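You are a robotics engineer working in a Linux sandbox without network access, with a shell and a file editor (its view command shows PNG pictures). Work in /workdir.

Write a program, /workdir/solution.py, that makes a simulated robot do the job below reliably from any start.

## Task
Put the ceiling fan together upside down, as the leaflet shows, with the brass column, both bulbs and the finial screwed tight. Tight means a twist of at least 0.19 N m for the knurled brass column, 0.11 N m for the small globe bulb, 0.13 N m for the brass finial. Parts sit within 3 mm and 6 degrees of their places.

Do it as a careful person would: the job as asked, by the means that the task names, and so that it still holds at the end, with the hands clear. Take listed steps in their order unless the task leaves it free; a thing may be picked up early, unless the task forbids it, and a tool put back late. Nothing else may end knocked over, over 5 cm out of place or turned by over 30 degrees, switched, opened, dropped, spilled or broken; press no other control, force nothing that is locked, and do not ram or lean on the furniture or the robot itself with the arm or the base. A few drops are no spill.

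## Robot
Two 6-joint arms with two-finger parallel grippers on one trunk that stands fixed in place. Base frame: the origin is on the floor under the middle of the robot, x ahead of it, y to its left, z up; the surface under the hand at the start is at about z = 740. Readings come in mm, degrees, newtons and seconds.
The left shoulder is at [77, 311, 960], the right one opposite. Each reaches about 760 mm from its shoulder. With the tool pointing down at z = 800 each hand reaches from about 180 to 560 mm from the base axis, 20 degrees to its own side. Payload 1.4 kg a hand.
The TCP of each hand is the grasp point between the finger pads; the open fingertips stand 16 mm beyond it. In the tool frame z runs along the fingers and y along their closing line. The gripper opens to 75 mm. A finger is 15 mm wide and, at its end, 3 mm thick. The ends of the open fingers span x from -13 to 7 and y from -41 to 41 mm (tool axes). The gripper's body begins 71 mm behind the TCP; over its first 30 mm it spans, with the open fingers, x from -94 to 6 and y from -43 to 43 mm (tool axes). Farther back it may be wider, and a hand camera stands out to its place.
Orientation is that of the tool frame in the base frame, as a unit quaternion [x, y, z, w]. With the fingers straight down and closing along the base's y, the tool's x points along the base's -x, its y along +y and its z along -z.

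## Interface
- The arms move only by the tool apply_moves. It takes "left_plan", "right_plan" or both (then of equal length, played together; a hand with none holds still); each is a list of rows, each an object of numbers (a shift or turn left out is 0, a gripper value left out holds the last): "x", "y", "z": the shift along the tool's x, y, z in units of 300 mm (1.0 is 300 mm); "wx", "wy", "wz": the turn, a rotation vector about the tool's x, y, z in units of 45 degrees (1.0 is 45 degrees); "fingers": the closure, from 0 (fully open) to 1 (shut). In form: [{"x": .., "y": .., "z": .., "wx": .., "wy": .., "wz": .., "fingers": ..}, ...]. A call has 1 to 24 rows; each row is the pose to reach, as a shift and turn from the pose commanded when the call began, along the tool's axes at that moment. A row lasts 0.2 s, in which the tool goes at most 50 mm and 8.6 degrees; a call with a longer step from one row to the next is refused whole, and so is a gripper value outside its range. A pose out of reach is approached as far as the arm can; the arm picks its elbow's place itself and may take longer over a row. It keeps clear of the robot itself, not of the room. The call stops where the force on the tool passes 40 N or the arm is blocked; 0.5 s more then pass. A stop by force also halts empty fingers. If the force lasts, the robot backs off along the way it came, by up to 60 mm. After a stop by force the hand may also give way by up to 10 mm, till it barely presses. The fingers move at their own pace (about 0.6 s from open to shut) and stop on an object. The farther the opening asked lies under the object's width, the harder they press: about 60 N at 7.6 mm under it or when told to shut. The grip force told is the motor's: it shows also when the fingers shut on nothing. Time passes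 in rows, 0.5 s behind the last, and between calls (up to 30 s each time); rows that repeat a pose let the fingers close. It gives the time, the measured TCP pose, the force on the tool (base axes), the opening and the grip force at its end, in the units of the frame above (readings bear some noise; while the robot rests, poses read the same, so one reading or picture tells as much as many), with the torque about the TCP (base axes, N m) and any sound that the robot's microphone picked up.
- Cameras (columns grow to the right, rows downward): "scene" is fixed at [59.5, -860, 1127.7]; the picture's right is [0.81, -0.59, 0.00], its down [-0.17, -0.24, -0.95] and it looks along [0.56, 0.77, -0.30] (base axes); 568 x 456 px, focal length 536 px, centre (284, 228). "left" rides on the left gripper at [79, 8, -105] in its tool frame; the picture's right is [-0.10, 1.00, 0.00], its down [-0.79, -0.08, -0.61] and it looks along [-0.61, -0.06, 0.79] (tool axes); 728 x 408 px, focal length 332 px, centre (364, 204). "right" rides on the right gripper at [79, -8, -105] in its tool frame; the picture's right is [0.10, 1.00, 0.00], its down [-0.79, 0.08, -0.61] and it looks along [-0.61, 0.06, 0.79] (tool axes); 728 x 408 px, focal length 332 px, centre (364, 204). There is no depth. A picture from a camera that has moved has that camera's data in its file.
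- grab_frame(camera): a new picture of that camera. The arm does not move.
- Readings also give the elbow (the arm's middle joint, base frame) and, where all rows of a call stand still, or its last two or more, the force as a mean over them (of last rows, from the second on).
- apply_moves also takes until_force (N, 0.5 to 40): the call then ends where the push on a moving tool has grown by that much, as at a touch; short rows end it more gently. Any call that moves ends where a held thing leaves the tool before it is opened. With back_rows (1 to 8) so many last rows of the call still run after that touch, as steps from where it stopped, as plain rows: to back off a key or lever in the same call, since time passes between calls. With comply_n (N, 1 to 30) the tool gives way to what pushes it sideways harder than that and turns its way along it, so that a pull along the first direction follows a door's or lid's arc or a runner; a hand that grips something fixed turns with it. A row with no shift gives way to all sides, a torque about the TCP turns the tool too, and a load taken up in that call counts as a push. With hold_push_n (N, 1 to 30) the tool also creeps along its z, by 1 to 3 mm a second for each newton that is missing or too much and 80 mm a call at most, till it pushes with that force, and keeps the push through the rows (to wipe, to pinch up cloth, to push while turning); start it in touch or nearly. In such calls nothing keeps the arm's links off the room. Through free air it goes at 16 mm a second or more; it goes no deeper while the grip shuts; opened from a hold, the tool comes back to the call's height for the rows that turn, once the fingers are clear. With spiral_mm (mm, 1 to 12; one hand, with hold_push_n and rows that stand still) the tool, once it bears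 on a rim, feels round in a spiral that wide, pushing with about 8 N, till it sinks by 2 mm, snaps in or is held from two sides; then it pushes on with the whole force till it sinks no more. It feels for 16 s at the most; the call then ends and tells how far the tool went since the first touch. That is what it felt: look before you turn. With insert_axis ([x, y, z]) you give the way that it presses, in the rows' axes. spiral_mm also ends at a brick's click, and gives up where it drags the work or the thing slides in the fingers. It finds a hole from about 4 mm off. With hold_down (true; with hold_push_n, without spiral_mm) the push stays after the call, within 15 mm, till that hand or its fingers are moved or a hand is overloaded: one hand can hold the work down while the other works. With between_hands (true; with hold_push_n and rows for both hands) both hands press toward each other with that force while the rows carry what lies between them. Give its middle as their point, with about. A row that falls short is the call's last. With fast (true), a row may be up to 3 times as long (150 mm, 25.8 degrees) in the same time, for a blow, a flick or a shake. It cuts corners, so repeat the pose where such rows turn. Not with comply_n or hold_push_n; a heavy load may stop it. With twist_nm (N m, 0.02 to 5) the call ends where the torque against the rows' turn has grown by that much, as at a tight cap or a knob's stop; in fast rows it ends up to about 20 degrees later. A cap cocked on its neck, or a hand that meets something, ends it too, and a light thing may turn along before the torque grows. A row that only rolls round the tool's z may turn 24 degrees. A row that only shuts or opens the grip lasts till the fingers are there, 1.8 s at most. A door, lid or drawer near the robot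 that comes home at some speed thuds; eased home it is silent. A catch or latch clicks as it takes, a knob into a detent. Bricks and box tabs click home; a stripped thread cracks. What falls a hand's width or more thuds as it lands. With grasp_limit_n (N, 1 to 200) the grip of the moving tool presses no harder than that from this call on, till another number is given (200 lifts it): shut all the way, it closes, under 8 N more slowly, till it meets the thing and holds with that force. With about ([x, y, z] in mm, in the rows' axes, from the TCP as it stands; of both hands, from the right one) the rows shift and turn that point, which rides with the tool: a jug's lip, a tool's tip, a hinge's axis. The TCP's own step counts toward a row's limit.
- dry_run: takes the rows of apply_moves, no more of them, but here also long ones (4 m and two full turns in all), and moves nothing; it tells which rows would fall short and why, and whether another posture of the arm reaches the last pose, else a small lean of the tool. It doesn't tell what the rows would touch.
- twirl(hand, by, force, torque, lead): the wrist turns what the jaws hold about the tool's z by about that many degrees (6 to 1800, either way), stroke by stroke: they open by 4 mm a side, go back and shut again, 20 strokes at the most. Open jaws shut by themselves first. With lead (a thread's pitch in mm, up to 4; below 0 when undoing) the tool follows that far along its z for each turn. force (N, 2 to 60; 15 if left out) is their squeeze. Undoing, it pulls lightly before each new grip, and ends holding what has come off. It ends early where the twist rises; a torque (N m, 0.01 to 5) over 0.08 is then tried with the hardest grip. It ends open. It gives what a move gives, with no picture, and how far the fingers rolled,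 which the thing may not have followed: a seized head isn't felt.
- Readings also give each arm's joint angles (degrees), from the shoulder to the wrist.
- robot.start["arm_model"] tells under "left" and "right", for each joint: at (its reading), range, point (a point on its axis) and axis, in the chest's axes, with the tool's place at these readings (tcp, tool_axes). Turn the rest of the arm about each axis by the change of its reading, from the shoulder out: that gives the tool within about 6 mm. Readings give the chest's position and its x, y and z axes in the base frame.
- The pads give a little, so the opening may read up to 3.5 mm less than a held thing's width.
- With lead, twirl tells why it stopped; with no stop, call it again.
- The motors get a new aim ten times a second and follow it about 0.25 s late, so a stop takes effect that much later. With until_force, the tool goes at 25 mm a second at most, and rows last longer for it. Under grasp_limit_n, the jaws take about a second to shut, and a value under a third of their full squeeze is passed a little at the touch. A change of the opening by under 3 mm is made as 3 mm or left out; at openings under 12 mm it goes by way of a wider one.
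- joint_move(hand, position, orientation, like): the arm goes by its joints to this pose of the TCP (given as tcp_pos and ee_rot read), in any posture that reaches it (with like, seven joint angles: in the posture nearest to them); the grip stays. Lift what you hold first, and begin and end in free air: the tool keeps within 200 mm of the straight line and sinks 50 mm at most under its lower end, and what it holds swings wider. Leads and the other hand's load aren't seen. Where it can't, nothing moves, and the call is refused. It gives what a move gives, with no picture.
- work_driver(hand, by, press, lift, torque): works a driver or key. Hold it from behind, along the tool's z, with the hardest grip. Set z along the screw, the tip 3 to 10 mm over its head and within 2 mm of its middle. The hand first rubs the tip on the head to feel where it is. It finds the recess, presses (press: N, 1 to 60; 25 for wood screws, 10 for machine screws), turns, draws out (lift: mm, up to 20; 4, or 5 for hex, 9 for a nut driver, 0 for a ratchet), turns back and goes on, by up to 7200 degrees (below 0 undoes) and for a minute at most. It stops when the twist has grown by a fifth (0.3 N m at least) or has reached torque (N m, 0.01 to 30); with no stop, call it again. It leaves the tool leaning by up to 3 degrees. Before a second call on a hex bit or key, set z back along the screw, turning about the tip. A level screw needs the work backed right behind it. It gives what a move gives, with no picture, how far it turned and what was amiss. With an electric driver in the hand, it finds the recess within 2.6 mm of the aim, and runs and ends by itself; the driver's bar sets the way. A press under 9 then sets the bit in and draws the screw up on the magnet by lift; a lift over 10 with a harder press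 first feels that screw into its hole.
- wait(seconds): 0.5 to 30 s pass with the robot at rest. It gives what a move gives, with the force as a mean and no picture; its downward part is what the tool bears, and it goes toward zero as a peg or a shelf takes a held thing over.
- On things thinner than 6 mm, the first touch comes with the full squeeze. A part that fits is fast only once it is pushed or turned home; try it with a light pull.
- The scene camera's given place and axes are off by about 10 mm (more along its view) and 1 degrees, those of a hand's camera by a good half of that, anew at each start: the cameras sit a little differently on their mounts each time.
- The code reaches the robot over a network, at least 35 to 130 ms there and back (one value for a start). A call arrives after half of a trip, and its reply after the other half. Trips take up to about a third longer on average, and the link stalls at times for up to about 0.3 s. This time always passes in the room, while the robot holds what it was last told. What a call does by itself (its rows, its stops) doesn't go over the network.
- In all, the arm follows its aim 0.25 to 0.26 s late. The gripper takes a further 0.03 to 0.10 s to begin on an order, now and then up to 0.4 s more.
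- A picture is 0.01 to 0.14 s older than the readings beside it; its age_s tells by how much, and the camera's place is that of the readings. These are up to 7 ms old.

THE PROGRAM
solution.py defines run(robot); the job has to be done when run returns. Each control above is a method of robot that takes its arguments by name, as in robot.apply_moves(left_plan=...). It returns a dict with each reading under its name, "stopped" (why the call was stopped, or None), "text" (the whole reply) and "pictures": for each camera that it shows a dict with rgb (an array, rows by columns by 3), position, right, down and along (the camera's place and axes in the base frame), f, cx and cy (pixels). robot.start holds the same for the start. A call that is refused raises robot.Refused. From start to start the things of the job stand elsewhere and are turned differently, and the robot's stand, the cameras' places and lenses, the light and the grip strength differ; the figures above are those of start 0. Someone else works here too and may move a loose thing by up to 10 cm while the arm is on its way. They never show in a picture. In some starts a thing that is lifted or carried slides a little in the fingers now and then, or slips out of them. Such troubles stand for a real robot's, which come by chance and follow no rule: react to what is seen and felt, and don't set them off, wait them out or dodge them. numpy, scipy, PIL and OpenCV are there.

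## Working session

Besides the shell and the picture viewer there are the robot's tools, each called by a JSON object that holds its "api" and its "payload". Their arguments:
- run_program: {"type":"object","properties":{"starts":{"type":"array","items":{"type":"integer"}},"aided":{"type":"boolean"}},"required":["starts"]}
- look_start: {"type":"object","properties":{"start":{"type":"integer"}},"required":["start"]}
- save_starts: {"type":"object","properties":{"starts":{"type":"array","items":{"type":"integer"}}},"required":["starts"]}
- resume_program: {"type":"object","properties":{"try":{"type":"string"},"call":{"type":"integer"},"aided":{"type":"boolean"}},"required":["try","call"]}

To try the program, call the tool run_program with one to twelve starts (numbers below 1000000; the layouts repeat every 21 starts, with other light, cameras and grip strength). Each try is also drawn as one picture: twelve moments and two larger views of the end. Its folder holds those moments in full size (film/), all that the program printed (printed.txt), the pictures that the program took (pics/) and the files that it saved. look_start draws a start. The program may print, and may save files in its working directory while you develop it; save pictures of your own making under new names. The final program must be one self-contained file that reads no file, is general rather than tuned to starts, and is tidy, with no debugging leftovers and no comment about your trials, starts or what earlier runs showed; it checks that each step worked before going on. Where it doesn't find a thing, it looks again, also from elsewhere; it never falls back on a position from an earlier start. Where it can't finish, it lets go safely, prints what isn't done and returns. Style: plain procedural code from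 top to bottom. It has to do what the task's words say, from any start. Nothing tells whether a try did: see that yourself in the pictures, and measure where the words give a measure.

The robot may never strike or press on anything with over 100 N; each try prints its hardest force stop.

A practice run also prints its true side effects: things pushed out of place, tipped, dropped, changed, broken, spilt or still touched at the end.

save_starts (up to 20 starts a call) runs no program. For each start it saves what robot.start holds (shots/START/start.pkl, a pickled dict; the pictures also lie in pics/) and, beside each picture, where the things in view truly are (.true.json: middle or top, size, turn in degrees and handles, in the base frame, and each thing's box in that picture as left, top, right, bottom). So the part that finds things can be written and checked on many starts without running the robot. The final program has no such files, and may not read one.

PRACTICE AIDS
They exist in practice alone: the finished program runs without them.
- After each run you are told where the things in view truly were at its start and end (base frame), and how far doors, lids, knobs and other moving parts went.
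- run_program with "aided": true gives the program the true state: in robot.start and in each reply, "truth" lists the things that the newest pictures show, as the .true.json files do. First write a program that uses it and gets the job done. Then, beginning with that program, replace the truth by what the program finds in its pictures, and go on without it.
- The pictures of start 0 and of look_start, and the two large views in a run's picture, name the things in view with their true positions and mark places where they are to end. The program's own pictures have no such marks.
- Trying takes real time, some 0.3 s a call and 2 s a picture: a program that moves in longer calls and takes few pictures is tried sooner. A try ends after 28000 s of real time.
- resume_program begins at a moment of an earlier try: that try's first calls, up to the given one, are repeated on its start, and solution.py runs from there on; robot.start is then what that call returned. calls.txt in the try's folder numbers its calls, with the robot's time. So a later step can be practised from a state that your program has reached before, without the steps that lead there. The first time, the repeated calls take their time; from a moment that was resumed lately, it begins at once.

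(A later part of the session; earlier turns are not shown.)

View /workdir/start0/pics/000_scene.png

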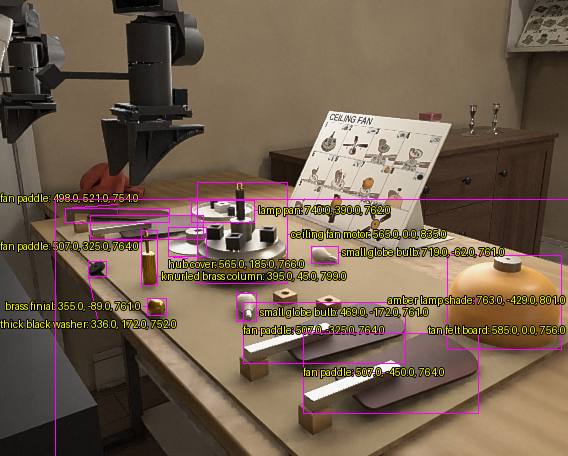

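```bash
cd /workdir; cut -c1-210 runs/012_start15/trace.txt | sed -n 1,150p
```

```text
   5.3   look#1 left motor 412/0.64[-10.7   7.2  -6.4]; board 119/0.65[ 0.3 -0.6 -0.8]; paddle 1 212/0.71[ 5.5 -3.5  7.8]; paddle 2 168/0.63[-0.  -1.8  0.2]; paddle 3 0/0.00[0. 0. 0.]; paddle 4 0/0.00[0. 0. 0.]
   9.3   look#2 left motor 339/0.60[-1.9  0.9 -0.4]; board 229/0.61[0.  0.1 0. ]; paddle 1 0/0.00[0. 0. 0.]; paddle 2 0/0.00[0. 0. 0.]; paddle 3 150/0.41[-0.  -3.3  2.6]; paddle 4 141/0.50[ 0.1 -2.3  1. ]; cove
  12.9   look#3 right motor 401/0.66[ 3.9 -9.2 -1.6]; board 165/0.62[-0.1  0.1  0.2]; paddle 1 0/0.00[0. 0. 0.]; paddle 2 10/0.56[-0.  -0.2  0.1]; paddle 3 162/0.71[ 0.2  0.9 -1.3]; paddle 4 161/0.83[-0.5 -0.  
  16.7   look#4 right motor 324/0.64[ 0.1  0.3 -0.1]; board 178/0.53[-0.2 -0.1  0.3]; paddle 1 139/0.62[-0.7  3.5 -2.2]; paddle 2 181/0.54[ 0.1  0.3 -0. ]; paddle 3 0/0.00[0. 0. 0.]; paddle 4 0/0.00[0. 0. 0.]; 
  21.2   look#5 left cover 159/0.76[ 0.   2.1 -0.3]; board 37/0.39[0. 0. 0.]; motor 249/0.68[-0.1 -0.2 -0.2]
  23.6   look#6 left cover 170/0.75[-0.1  0.5  0.2]
  25.6 at cover [-0.5 -0.2 -0.4 -0.1  0.1 -0. ]
  25.6   look#7 left cover 133/0.80[ 0.1 -0.1 -0.2]
  27.8 gripped F [-0.3 -0.1  0. ] M [0.07 0.   0.02] o 52.8 g 32
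  30.1 lifted F [ 0.5  0.2 -1.6] M [0.01 0.02 0.04] o 52.8 g 32
  30.1   look#8 left cover 120/0.77[-0.6 -0.  -0. ]
  30.1 in hand [-0.2 -0.5 -0.1  0.   0.  -0. ]
  37.1   look#9 left cover 120/0.66[-0.  0.  0.]; motor 0/0.00[0. 0. 0.]
  37.1   look#10 right cover 58/0.61[ 1.8  0.5 -1.5]; motor 86/0.56[-0.6  1.2  1.4]
  39.8   look#11 left cover 120/0.73[-0. -0.  0.]; motor 0/0.00[0. 0. 0.]
  39.8   look#12 right cover 59/0.57[ 0.4 -0.9 -0.3]; motor 86/0.60[ 0.  -0.   0.2]
  42.6 settled [ 0.04 -0.11 -0.27 -0.36 -0.04  0.06] [ 2.57 -1.12  3.92] [ 2.9 -1.3 10.9 -0.8 -1.3 -0. ]
  45.0 settled [-0.09  0.01  0.18 -0.03 -0.29 -0.11] [-0.64  0.43 -1.27] [-0.3  0.2  5.7 -0.3 -0.6 -0. ]
  45.0   look#13 left cover 120/0.64[ 0. -0. -0.]; motor 0/0.00[0. 0. 0.]
  45.0   look#14 right cover 60/0.54[-0.3  0.5 -0.2]; motor 86/0.61[-0.   0.1  0. ]
  45.0 fine [-0.1 -0.2  6.1 -0.4 -0.6 -0. ] [ 0.46 -0.03]
  47.5 fine [-0.  -0.4  6.5 -0.4 -0.7 -0. ] [0.34 0.18]
  49.8 sunk [-0.7  0.  -7.1  0.4  0.5 -0. ] F [ 0.6 -0.9 -1. ] M [ 0.   -0.01  0.02] o 52.8 g 32
  49.8   look#15 left cover 120/0.67[ 0.  0. -0.]; motor 5/0.00[0. 0. 0.]
  49.8   look#16 right cover 99/0.68[-0.2  0.2 -0.2]; motor 62/0.64[-0.1 -0.1  0.1]
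  49.8    seen [-0.7 -0.3 -6.9  0.4  0.5 -0. ]
  52.6 down 44.5 [-0.8  0.5 42.1  0.2  0.3 -0. ] F [-0.2  0.9 -1.5] M [-0.01 -0.03  0.03] o 52.8 g 33
  54.8 down 22.1 [-0.9  0.2 20.7  0.2  0.3 -0. ] F [ 0.5 -0.8 -1.6] M [ 0.02 -0.01 -0.02] o 52.8 g 32
  57.0 down 0.6999999999999993 [-1.   0.1  0.1  0.2  0.3 -0. ] F [-0.2 -0.5 -0.3] M [ 0.05  0.   -0.01] o 52.8 g 33
  57.0   look#17 left cover 120/0.68[-0.  0. -0.]; motor 81/0.52[-0.1 -0.2 -0.3]
  57.0   look#18 right cover 59/0.83[-0.1 -0.   0. ]; motor 5/0.86[-0. -0.  0.]
  57.0 seen [-0.6 -0.   0.3  0.2  0.2 -0. ]
  58.5   look#19 left cover 143/0.69[0.1 0.6 0.3]; motor 71/0.54[-0.   0.6  0.4]
  58.5   look#20 right cover 57/0.85[ 0.  -0.1  0. ]; motor 6/0.90[-0. -0.  0.]
  58.5 released [-0.6 -0.2  0.4 -0.  -0.   0. ]
  61.1 truth [('ceiling fan motor', [515.0, 0.0, 835.0], -90.0, 0), ('hub cover', [514.0, 0.0, 867.0], -105.0, 0)]
  61.1 CHECKPOINT cover call 45
  67.0   look#22 left pan 281/0.75[-1.3 -1.2 -0.2]; board 38/0.49[ 0.1 -0.6 -0.3]; motor 0/0.00[0. 0. 0.]
  69.3   look#23 left pan 264/0.72[ 1.5 -0.2 -0.2]
  71.3 at pan [-1.3 -0.5 -0.9 -0.1  0.1 -0.1]
  71.3   look#24 left pan 190/0.74[ 0.6 -0.3 -0.2]
  72.6 gripped F [-0.2 -0.4  0. ] M [ 0.03 -0.09 -0.02] o 31.5 g 54
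  74.8 lifted F [ 2.1  0.5 -2.3] M [0.   0.02 0.06] o 31.5 g 54
  74.8   look#25 left pan 201/0.74[-1.5  0.2  0.1]
  74.8 in hand [ 0.  -1.5  0.  -0.  -0.1 -0.2]
  82.8   look#26 left pan 199/0.73[0. 0. 0.]; motor 0/0.00[0. 0. 0.]; cover 0/0.00[0. 0. 0.]
  82.8   look#27 right pan 88/0.51[ 1.  -1.2 -0.3]; motor 41/0.40[0. 0. 0.]; cover 105/0.78[-0.8  0.4  0.1]
  85.5   look#28 left pan 199/0.73[ 0. -0.  0.]; motor 0/0.00[0. 0. 0.]; cover 0/0.00[0. 0. 0.]
  85.5   look#29 right pan 93/0.51[ 0.2 -0.6  0. ]; motor 41/0.37[0. 0. 0.]; cover 105/0.78[-0.1  0.1  0.1]
  88.4 settled [-0.03 -0.34  0.18 -0.14  0.03 -0.06] [-0.27 -0.38  2.15] [ 0.1 -0.7  9.2 -0.8 -0.8 -0. ]
  88.4   look#30 left pan 199/0.74[ 0. -0.  0.]; motor 0/0.00[0. 0. 0.]; cover 0/0.00[0. 0. 0.]
  88.4   look#31 right pan 106/0.46[ 0.1 -0.1  0.2]; motor 41/0.35[0. 0. 0.]; cover 105/0.78[-0.  0. -0.]
  88.4 fine [ 0.  -0.5  9.2 -0.8 -0.8  0. ] [0.36 0.2 ]
  91.0 fine [-0.4  1.4  8.1 -0.4 -0.6  0.2] [ 0.77 -1.71]
  93.3 fine [ 0.8 -0.4  9.4 -1.  -0.8  0. ] [-0.44  0.08]
  95.5 fine [ 0.6 -0.7  9.4 -1.  -0.8 -0. ] [-0.24  0.38]
  97.7 fine [ 0.5 -0.9  9.6 -1.  -0.8 -0. ] [-0.15  0.58]
  99.9 fine [ 1.3 -1.3 10.5 -1.  -1.2  0.1] [-0.9   0.89]
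 104.5 sunk [ -1.5   1.6 -11.1   0.9   1.    0.2] F [-0.5  0.6 -1.9] M [-0.02 -0.01  0.  ] o 31.5 g 54
 104.5   look#32 left pan 199/0.73[ 0. -0.  0.]; motor 0/0.00[0. 0. 0.]; cover 0/0.00[0. 0. 0.]
 104.5   look#33 right pan 146/0.66[ 0.  -0.3 -0.1]; motor 14/0.26[0. 0. 0.]; cover 106/0.79[-0.  0. -0.]
 104.5    seen [ -1.5   1.6 -11.4   0.9   1.    0.2]
 107.6 down 6.199999999999999 [-0.2  0.1  2.8  0.3  0.4  0.1] F [-0.1 -0.6 -1.8] M [-0.03  0.    0.02] o 31.5 g 54
 109.4 down -2 [ 0.7 -0.3  0.2 -0.1  0.   0.1] F [-0.5  0.1  1. ] M [ 0.    0.02 -0.01] o 31.5 g 54
 109.4   look#34 left pan 199/0.72[ 0. -0.  0.]; motor 14/0.54[-0.1  0.1  0.1]; cover 4/0.76[ 0.  -0.1 -0.1]
 109.4   look#35 right pan 171/0.66[0.1 0.3 0.2]; motor 0/0.00[0. 0. 0.]; cover 54/0.82[ 0. -0. -0.]
 109.4 seen [ 0.7 -0.2  0.4 -0.  -0.   0.1]
 111.0   look#36 left pan 188/0.73[0.2 0.3 0.2]; motor 14/0.52[0.1 0.1 0. ]; cover 4/0.59[ 0.1 -0.   0.1]
 111.0   look#37 right pan 170/0.66[0.2 0.  0. ]; motor 0/0.00[0. 0. 0.]; cover 54/0.82[-0. -0. -0.]
 111.0 released [ 0.7 -0.1  0.5  0.1 -0.1  0.1]
 113.7 truth [('ceiling fan motor', [515.0, 0.0, 835.0], -90.0, 0), ('lamp pan', [515.0, 0.0, 897.0], -90.0, 0)]
 113.7 CHECKPOINT pan call 83
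 118.2   look#39 left column 105/0.64[-1.1  0.6  0.2]; board 204/0.60[ 0.5  0.1 -0.1]; motor 204/0.56[ 0.2  0.  -0.2]
 120.5   look#40 left column 112/0.68[-1.5  0.3  0.1]
 122.8 at column [-0.6 -0.   0.3  0.  -0.  -0. ]
 122.8   look#41 left column 86/0.71[-1.2  0.1  0.1]
 124.2 gripped F [-0.  -0.2  0.1] M [-0.02 -0.02  0.03] o 22.8 g 54
 126.6 lifted F [ 0.2  0.1 -1.2] M [-0.01 -0.02 -0.05] o 22.8 g 54
 126.6   look#42 left column 58/0.78[ 0.5  1.1 -1.9]
 126.6 in hand [-1.5  2.2  1.2  1.1  1.  -0. ]
 133.2   look#43 left column 58/0.63[-0.   0.  -0.3]; motor 20/0.31[0. 0. 0.]; pan 118/0.57[-0.9  0.5  0.1]
 133.2   look#44 right column 26/0.74[-3.2 -0.9 -1.2]; motor 15/0.41[1.  0.4 0.6]; pan 229/0.72[1.5 0.9 1.1]
 135.9   look#45 left column 58/0.61[-0.   0.  -0.3]; motor 21/0.32[0. 0. 0.]; pan 155/0.62[1.5 0.7 1.2]
 135.9   look#46 right column 27/0.73[-0.2 -0.1 -0.1]; motor 15/0.53[-0.  0. -0.]; pan 226/0.72[0.2 0.1 0.1]
 138.9 settled [ 0.03 -0.14  0.69 -0.45 -0.09 -0.13] [-0.73  1.19 -2.22] [-0.3  0.9  4.9 -0.5 -0.6 -0. ]
 141.3 settled [ 0.02  0.2  -0.14  0.3  -0.13  0.14] [-0.22  1.09 -1.46] [ 0.2  0.8  5.6 -0.1 -0.4 -0. ]
 141.3   look#47 left column 58/0.61[-0.   0.  -0.2]; motor 17/0.25[0. 0. 0.]; pan 234/0.58[-0.7 -0.3 -0.1]
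 141.3   look#48 right column 25/0.74[-0.1 -0.1 -0.1]; motor 15/0.55[-0. -0. -0.]; pan 223/0.71[0.1 0.  0. ]
 141.3 fine [ 0.5  1.4  5.8 -0.1 -0.6 -0. ] [-0.27 -1.6 ]
 144.0 fine [ 0.  -1.3  6.2 -0.6 -0.5  0. ] [0.26 1.07]
 146.2 fine [ 0.7 -0.   6.2 -0.4 -0.6 -0. ] [-0.45 -0.21]
 148.4 fine [ 0.7  0.7  6.3 -0.4 -0.5 -0. ] [-0.41 -0.93]
 150.7 fine [ 0.5  0.3  6.3 -0.4 -0.5 -0. ] [-0.21 -0.53]
 152.9 fine [-0.2 -1.8  6.3 -0.7 -0.3  0. ] [0.5  1.53]
 155.1 CHECKPOINT hover call 110
 157.3 sunk [ 0.5  0.4 -1.4  0.1  0.1 -0. ] F [-2.3  2.1 -0.6] M [-0.18 -0.07  0.03] o 22.8 g 54
 159.1 sunk [ 0.4  0.4 -1.5  0.2  0.1 -0. ] F [-2.7  2.  -0.9] M [-0.14 -0.15 -0.02] o 22.8 g 54
 159.1   look#49 left column 58/0.50[ 0.  -0.  -0.2]; motor 6/0.18[0. 0. 0.]; pan 242/0.59[ 0.4 -0.3  0.2]
 159.1   look#50 right column 26/0.83[ 0.1 -0.  -0. ]; motor 7/0.27[0. 0. 0.]; pan 216/0.72[-0.   0.   0.1]
 159.1    seen [ 0.1  0.1 -1.3  0.1  0.2 -0. ]
 159.1 truth [('knurled brass column', [515.0, 0.0, 969.0], -50.0, 0)]
 159.1 CHECKPOINT on call 115
 164.2  stroke 0 yaw -70.0 of -70.0 [-0.6 -0.  10.3  0.4  0.2 -0. ] F [1.4 0.9 0.6] M [-0.14 -0.07  0.  ] o 22.8 g 54 []
 164.2   look#52 left column 58/0.71[ 0.   0.  -0.2]; motor 6/0.19[0. 0. 0.]; pan 162/0.62[-0.9 -0.1  1.1]
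 164.2   look#53 right column 55/0.69[-0.2 -0.2 -0.6]; motor 7/0.22[0. 0. 0.]; pan 214/0.72[-0.   0.   0.1]
 164.2    seen [-0.   0.8 10.2  0.7  0.2 -0. ]
 165.7   look#54 left column 86/0.75[-0.1  0.4 -0.9]; motor 5/0.20[0. 0. 0.]; pan 162/0.60[ 0.4 -0.1  0.1]
 165.7   look#55 right column 70/0.59[-0.3 -0.2 -0.7]; motor 7/0.32[0. 0. 0.]; pan 214/0.72[0. 0. 0.]
 165.7 released [-0.   2.5 10.4  1.6  0.5 -0. ]
 165.7 truth [('ceiling fan motor', [515.0, 0.0, 835.0], -90.0, 0), ('knurled brass column', [515.0, 0.0, 969.0], -116.0, 0)]
 165.7 CHECKPOINT stroke0 call 122
 170.4 back [-0.2  0.   1.8 -0.1  0.   0.1]
 172.2 regripped [ 0.2 -0.5  1.9 -0.4 -0.   0. ] F [ 0.2 -0.5  0.1] M [0.01 0.01 0.  ] o 23.4 g 16
 177.0  stroke 1 yaw -70.1 of -70.0 [ 2.1  1.9  8.9  1.5 -1.3 -0. ] F [-1.   0.6  0. ] M [ 0.03 -0.14 -0.01] o 23.4 g 16 []
 177.0   look#57 left column 62/0.75[-1.   0.9 -1.3]; motor 4/0.45[ 0.6  0.1 -0. ]; pan 150/0.63[-0.5 -0.6  0.4]
 177.0   look#58 right column 55/0.68[-0.6 -0.3 -1.4]; motor 7/0.35[0. 0. 0.]; pan 212/0.71[ 0. -0. -0.]
 177.0    seen [-0.2  1.7  9.8  1.7  0.5  0. ]
 178.6   look#59 left column 89/0.75[-0.3  0.5 -1. ]; motor 4/0.31[0. 0. 0.]; pan 147/0.58[-0.4  0.1  0.5]
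 178.6   look#60 right column 72/0.58[-0.6 -0.1 -1.3]; motor 7/0.32[0. 0. 0.]; pan 212/0.71[ 0. -0. -0.]
 178.6 released [-0.6  1.2  9.9  1.7  0.6  0. ]
 178.6 truth [('ceiling fan motor', [515.0, 0.0, 835.0], -90.0, 0), ('knurled brass column', [515.0, 0.0, 969.0], 170.0, 0)]
 178.6 CHECKPOINT stroke1 call 131
 183.2 back [ 0.   0.4  0.6 -0.1 -0.   0.2]
 185.1 regripped [ 0.2  0.6  0.8 -0.2 -0.1  0.2] F [ 0.6 -0.7  0.1] M [0.06 0.04 0.04] o 23.4 g 16
 189.9  stroke 2 yaw -70.0 of -70.0 [ 1.2  1.9  8.4  1.2 -1.5  0. ] F [ 0.3 -0.6  1. ] M [ 0.02 -0.11 -0.02] o 23.4 g 16 []
 189.9   look#62 left column 59/0.75[ 0.2  1.  -1.1]; motor 4/0.41[ 1.   0.2 -0. ]; pan 160/0.60[-0.4 -0.6  0.2]
 189.9   look#63 right column 56/0.69[-0.6 -0.3 -1.4]; motor 7/0.21[0. 0. 0.]; pan 211/0.71[ 0. -0. -0.]
 189.9    seen [-0.3  1.6  9.4  1.3  0.4 -0. ]
 191.5   look#64 left column 89/0.72[-0.2 -0.5  0.1]; motor 4/0.10[0. 0. 0.]; pan 157/0.55[-0.4  0.1  0.6]
 191.5   look#65 right column 72/0.68[-0.3  0.  -0.5]; motor 5/0.20[0. 0. 0.]; pan 211/0.71[ 0. -0.  0.]
 191.5 released [-0.4 -0.4  8.9 -0.2  0.3  0. ]
 191.5 truth [('ceiling fan motor', [515.0, 0.0, 835.0], -90.0, 0), ('knurled brass column', [515.0, 0.0, 968.0], 95.0, 0)]
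 191.5 CHECKPOINT stroke2 call 140
 196.2 back [ 0.4 -0.2 -0.7 -0.1  0.   0.2]
 198.0 regripped [ 0.6  0.5 -0.8  0.  -0.   0.3] F [ 0.3 -0.1 -0. ] M [-0.04  0.02  0.01] o 23.4 g 16
 202.8  stroke 3 yaw -70.0 of -70.0 [-0.   1.1  7.6  0.4  0.3 -0. ] F [1.  0.2 0. ] M [-0.03 -0.02  0.01] o 23.4 g 16 []
 202.8   look#67 left column 56/0.68[ 0.2  1.8 -1.1]; motor 4/0.35[0. 0. 0.]; pan 170/0.61[ 0.3 -0.   0.5]
 202.8   look#68 right column 54/0.68[-0.6 -0.2 -1.3]; motor 7/0.18[0. 0. 0.]; pan 210/0.72[ 0. -0. -0.]
 202.8    seen [-0.3  1.3  9.1  0.8  0.3 -0. ]
 204.4   look#69 left column 87/0.72[-0.2 -0.6  0.2]; motor 4/0.53[-0.  0. -0.]; pan 169/0.61[-0.1 -0.1  0.3]
 204.4   look#70 right column 71/0.62[-0.2  0.1 -0.3]; motor 5/0.27[0. 0. 0.]; pan 211/0.71[ 0. -0. -0.]
 204.4 released [-0.2  0.2  8.5 -0.3  0.2 -0. ]
 204.4 truth [('ceiling fan motor', [515.0, 0.0, 835.0], -90.0, 0), ('knurled brass column', [515.0, 0.0, 968.0], 20.0, 0)]
 204.4 CHECKPOINT stroke3 call 149
 209.1 back [ 1.3 -0.5  1.2 -0.2 -0.1  0.2]
 210.9 regripped [ 1.5  0.7  1.3 -0.1 -0.1  0.3] F [ 0.6 -0.2  0.3] M [ 0.    0.01 -0.01] o 23.4 g 16
 216.2  stroke 4 yaw -69.9 of -70.0 [-0.2  1.8  7.2  0.4  0.6 -0. ] F [ 1.7 -1.1  0.6] M [ 0.   -0.02  0.03] o 23.4 g 16 []
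 216.2   look#72 left column 60/0.72[ 0.2  2.1 -1. ]; motor 4/0.34[0. 0. 0.]; pan 158/0.61[ 0.6 -0.1  0.1]
 216.2   look#73 right column 55/0.66[-0.5 -0.3 -1.3]; motor 5/0.32[0. 0. 0.]; pan 211/0.71[ 0.  0. -0.]
 216.2    seen [-0.5  1.7  8.9  1.   0.5 -0. ]
```

```bash
cd /workdir; ls runs | head -40 | tr '\n' ' '; grep -v 'look#' runs/011_start*/trace.txt | grep -E 'down|shoved|entered|seen|left|released' | cut -c1-200 | head -50; cat runs/012_start15/calls.txt | head -20; ls runs/012_start15
```

```text
002_start1 004_start0 005_start0 006_start1 006_start2 006_start3 006_start4 007_start7 007_start9 008_start0 009_start7 010_start0 010_start1 010_start2 010_start3 010_start4 011_start1 011_start7 012_start12 012_start15 012_start17 012_start8 013_start0 013_start1 013_start2 013_start3 013_start4 013_start6 014_start21 014_start23 014_start24 014_start25 014_start27 014_start31 014_start35 014_start37 014_start39 014_start41 runs/011_start1/trace.txt:  59.8 entered? [ 1.8  0.2 -1.1  0.3  0.4 -0. ] F [-1.7 -0.6 -1.4] M [ 0.02 -0.01  0.02] o 53.3 g 33
runs/011_start1/trace.txt:  59.8    seen [ 1.5  0.3 -1.5  0.4  0.4 -0. ]
runs/011_start1/trace.txt:  62.5 down 56.400000000000006 [ 8.7 -5.3 72.  -1.8 -2.7 -0. ] F [ 0.4 -0.1 -1.3] M [0.01 0.04 0.03] o 53.3 g 33
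runs/011_start1/trace.txt:  65.5 down 36.400000000000006 [ 15.6 -10.4  70.5  -3.5  -4.9  -0.1] F [-1.2  0.4  2.5] M [0.02 0.11 0.04] o 52.9 g 32
runs/011_start1/trace.txt:  69.4 down 16.400000000000006 [ 21.1 -14.5  69.1  -5.   -6.9  -0.2] F [-1.9  1.1  4.5] M [0.09 0.13 0.03] o 52.9 g 32
runs/011_start1/trace.txt:  73.9 down -2.0 [ 25.5 -17.4  66.5  -6.   -8.6  -0.3] F [-2.3  1.7  5.7] M [ 0.11  0.13 -0.03] o 52.9 g 31
runs/011_start1/trace.txt:  73.9 seen [ 26.2 -16.6  66.5  -5.9  -8.7  -0.3]
runs/011_start1/trace.txt:  75.6 released [ 24.8 -15.   50.6  -4.9  -7.4  -0.2]
runs/011_start1/trace.txt: 125.0 entered? [-0.2 -1.4  0.2  0.4  0.3 -0.1] F [-2.2  2.5 -2.1] M [ 0.02 -0.01  0.  ] o 31.7 g 56
runs/011_start1/trace.txt: 125.0    seen [ 0.3 -0.9  0.8  0.5  0.2 -0.1]
runs/011_start1/trace.txt: 128.3 down 22.600000000000023 [ 7.1 -4.9 38.4 -1.7 -2.3  0.2] F [ 0.6 -0.4 -0.2] M [ 0.02  0.05 -0.01] o 31.7 g 55
runs/011_start1/trace.txt: 131.6 down -2.0 [ 16.8 -10.3  39.3  -3.7  -5.9   1. ] F [-2.4  1.9  5.7] M [0.05 0.13 0.02] o 31.7 g 56
runs/011_start1/trace.txt: 131.6 seen [ 17.1 -10.7  40.4  -3.9  -6.    1. ]
runs/011_start1/trace.txt: 134.2 released [ 17.9 -11.6  42.5  -4.1  -6.4   1.1]
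runs/011_start1/trace.txt: 183.5 entered? [ -0.3   1.3  -0.2 -12.1 -30.   -3. ] F [-1.6 -0.3 -1.2] M [0.02 0.1  0.01] o 22.0 g 33
runs/011_start1/trace.txt: 183.5    seen [  0.4   0.4   1.8 -12.3 -30.4  -3. ]
runs/011_start1/trace.txt: 195.3 released [  3.4  -1.   24.  -39.7 -11.8  -6.9]
runs/011_start1/trace.txt: 216.4 released [ -4.1  12.9 -52.3 -23.3  30.1  -6.2]
runs/011_start1/trace.txt: 234.5 released [  29.    23.1 -101.4   18.    26.7   -4.3]
runs/011_start1/trace.txt: 252.3 released [  60.6    4.8 -111.3   32.8  -14.1   -3.7]
runs/011_start1/trace.txt: 270.6 released [  83.3  -15.7 -114.6    3.4  -46.    -6.1]
runs/011_start1/trace.txt: 289.4 released [  76.8  -39.9 -114.5  -39.1  -32.8  -10.1]
runs/011_start1/trace.txt: 308.0 released [  64.3  -44.9 -117.6  -45.    10.2   -9.8]
runs/011_start1/trace.txt: 326.6 released [  52.4  -36.3 -112.5   -9.2   32.7   -5.2]
runs/011_start1/trace.txt: 345.7 released [  49.   -18.2 -120.8   26.6   13.    -3.6]
runs/011_start1/trace.txt: 363.4 released [  62.8  -10.1 -121.6   25.1  -30.    -4.6]
runs/011_start7/trace.txt:  29.2 shoved [ 5.2 -0.1 -0.2  0.1 -0.7  0.1] F [10.3  2.1 -2.2] M [-0.11  0.22  0.02] o 11.8 g 58
runs/011_start7/trace.txt:  30.8 shoved [ 4.2  0.5 -0.9  0.1 -0.6  0.2] F [10.3  1.  -1.8] M [-0.07 -0.05  0.09] o 11.8 g 58
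runs/011_start7/trace.txt:  32.3 shoved [ 0.1 -1.1 -1.1 -0.2 -0.2 -0.2] F [12.1  1.4 -0.5] M [0.   0.12 0.01] o 11.8 g 58
runs/011_start7/trace.txt:  76.8 entered? [ 0.9 -2.1 -0.7 -1.1 -0.3  0.3] F [-2.8 -1.  -1.1] M [-0.04 -0.09  0.02] o 17.4 g 58
runs/011_start7/trace.txt:  76.8    seen [ 1.  -1.6 -0.4 -1.1 -0.4  0.3]
runs/011_start7/trace.txt:  79.0 down 10 0 [ 0.9 -0.8  9.  -0.2 -0.5 -0. ] F [-0.3  0.2 -1.2] M [-0.02 -0.05  0.  ] o 17.4 g 58 []
runs/011_start7/trace.txt:  80.7 down 0 0 [ 0.9 -0.9  1.9 -0.2 -0.6  0. ] F [-1.7 -0.6 -1.7] M [-0.06 -0.1  -0.03] o 17.4 g 57 []
runs/011_start7/trace.txt:  82.3 down 0 4 [ 0.1  0.2  1.4 -0.2 -0.2  0.1] F [1.2 1.2 4. ] M [-0.07 -0.08  0.02] o 17.4 g 58 []
runs/011_start7/trace.txt:  83.9 down 0 8 [-0.4  0.2  0.4 -0.2  0.   0.1] F [-2.4 -2.2  6.7] M [-0.09 -0.2  -0.03] o 17.4 g 58 []
runs/011_start7/trace.txt:  85.6 down 0 14 [-0.4 -0.5 -0.6 -0.3  0.1  0.1] F [-2.9 -1.5 11.2] M [-0.2  -0.16  0.  ] o 17.4 g 58 []
runs/011_start7/trace.txt:  87.4 down 0 0 [ 0.9 -0.5  2.  -0.3 -0.5 -0. ] F [1.3 2.2 0.7] M [-0.06 -0.08  0.02] o 17.4 g 58 []
runs/011_start7/trace.txt:  87.4 seen [ 1.3 -1.5  1.9 -0.5 -0.6  0.1]
runs/011_start7/trace.txt:  88.6 released [ 0.5 -1.   2.2 -1.6 -1.6 -0.2]
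runs/011_start7/trace.txt:  91.2 left [ 0.5 -1.1  2.3 -1.6 -1.6 -0.2]
runs/011_start7/trace.txt: 116.7 shoved [ 3.   0.6  0.3  0.2 -0.9 -0.6] F [-0.7 -1.1  0.8] M [ 0.19 -0.29  0.35] o 11.8 g 57
1 1.4 s joint_move
2 2.2 s joint_move
3 5.3 s apply_moves
4 5.4 s grab_frame
5 9.3 s apply_moves
6 9.4 s grab_frame
7 12.9 s apply_moves
8 13.0 s grab_frame
9 16.7 s apply_moves
10 16.8 s grab_frame
11 18.0 s apply_moves
12 21.2 s apply_moves
13 21.3 s grab_frame
14 23.6 s apply_moves
15 23.7 s grab_frame
16 25.6 s apply_moves
17 25.7 s grab_frame
18 27.8 s apply_moves
19 30.1 s apply_moves
20 30.2 s grab_frame
calls.txt
film
film.png
log.pkl
looks.pkl
moves.pkl
pics
printed.txt
solution.py
state_cover.pkl
state_hover.pkl
state_on.pkl
state_pan.pkl
state_stroke0.pkl
state_stroke1.pkl
state_stroke10.pkl
state_stroke11.pkl
state_stroke2.pkl
state_stroke3.pkl
state_stroke4.pkl
state_stroke5.pkl
state_stroke6.pkl
state_stroke7.pkl
state_stroke8.pkl
state_stroke9.pkl
trace.txt
```

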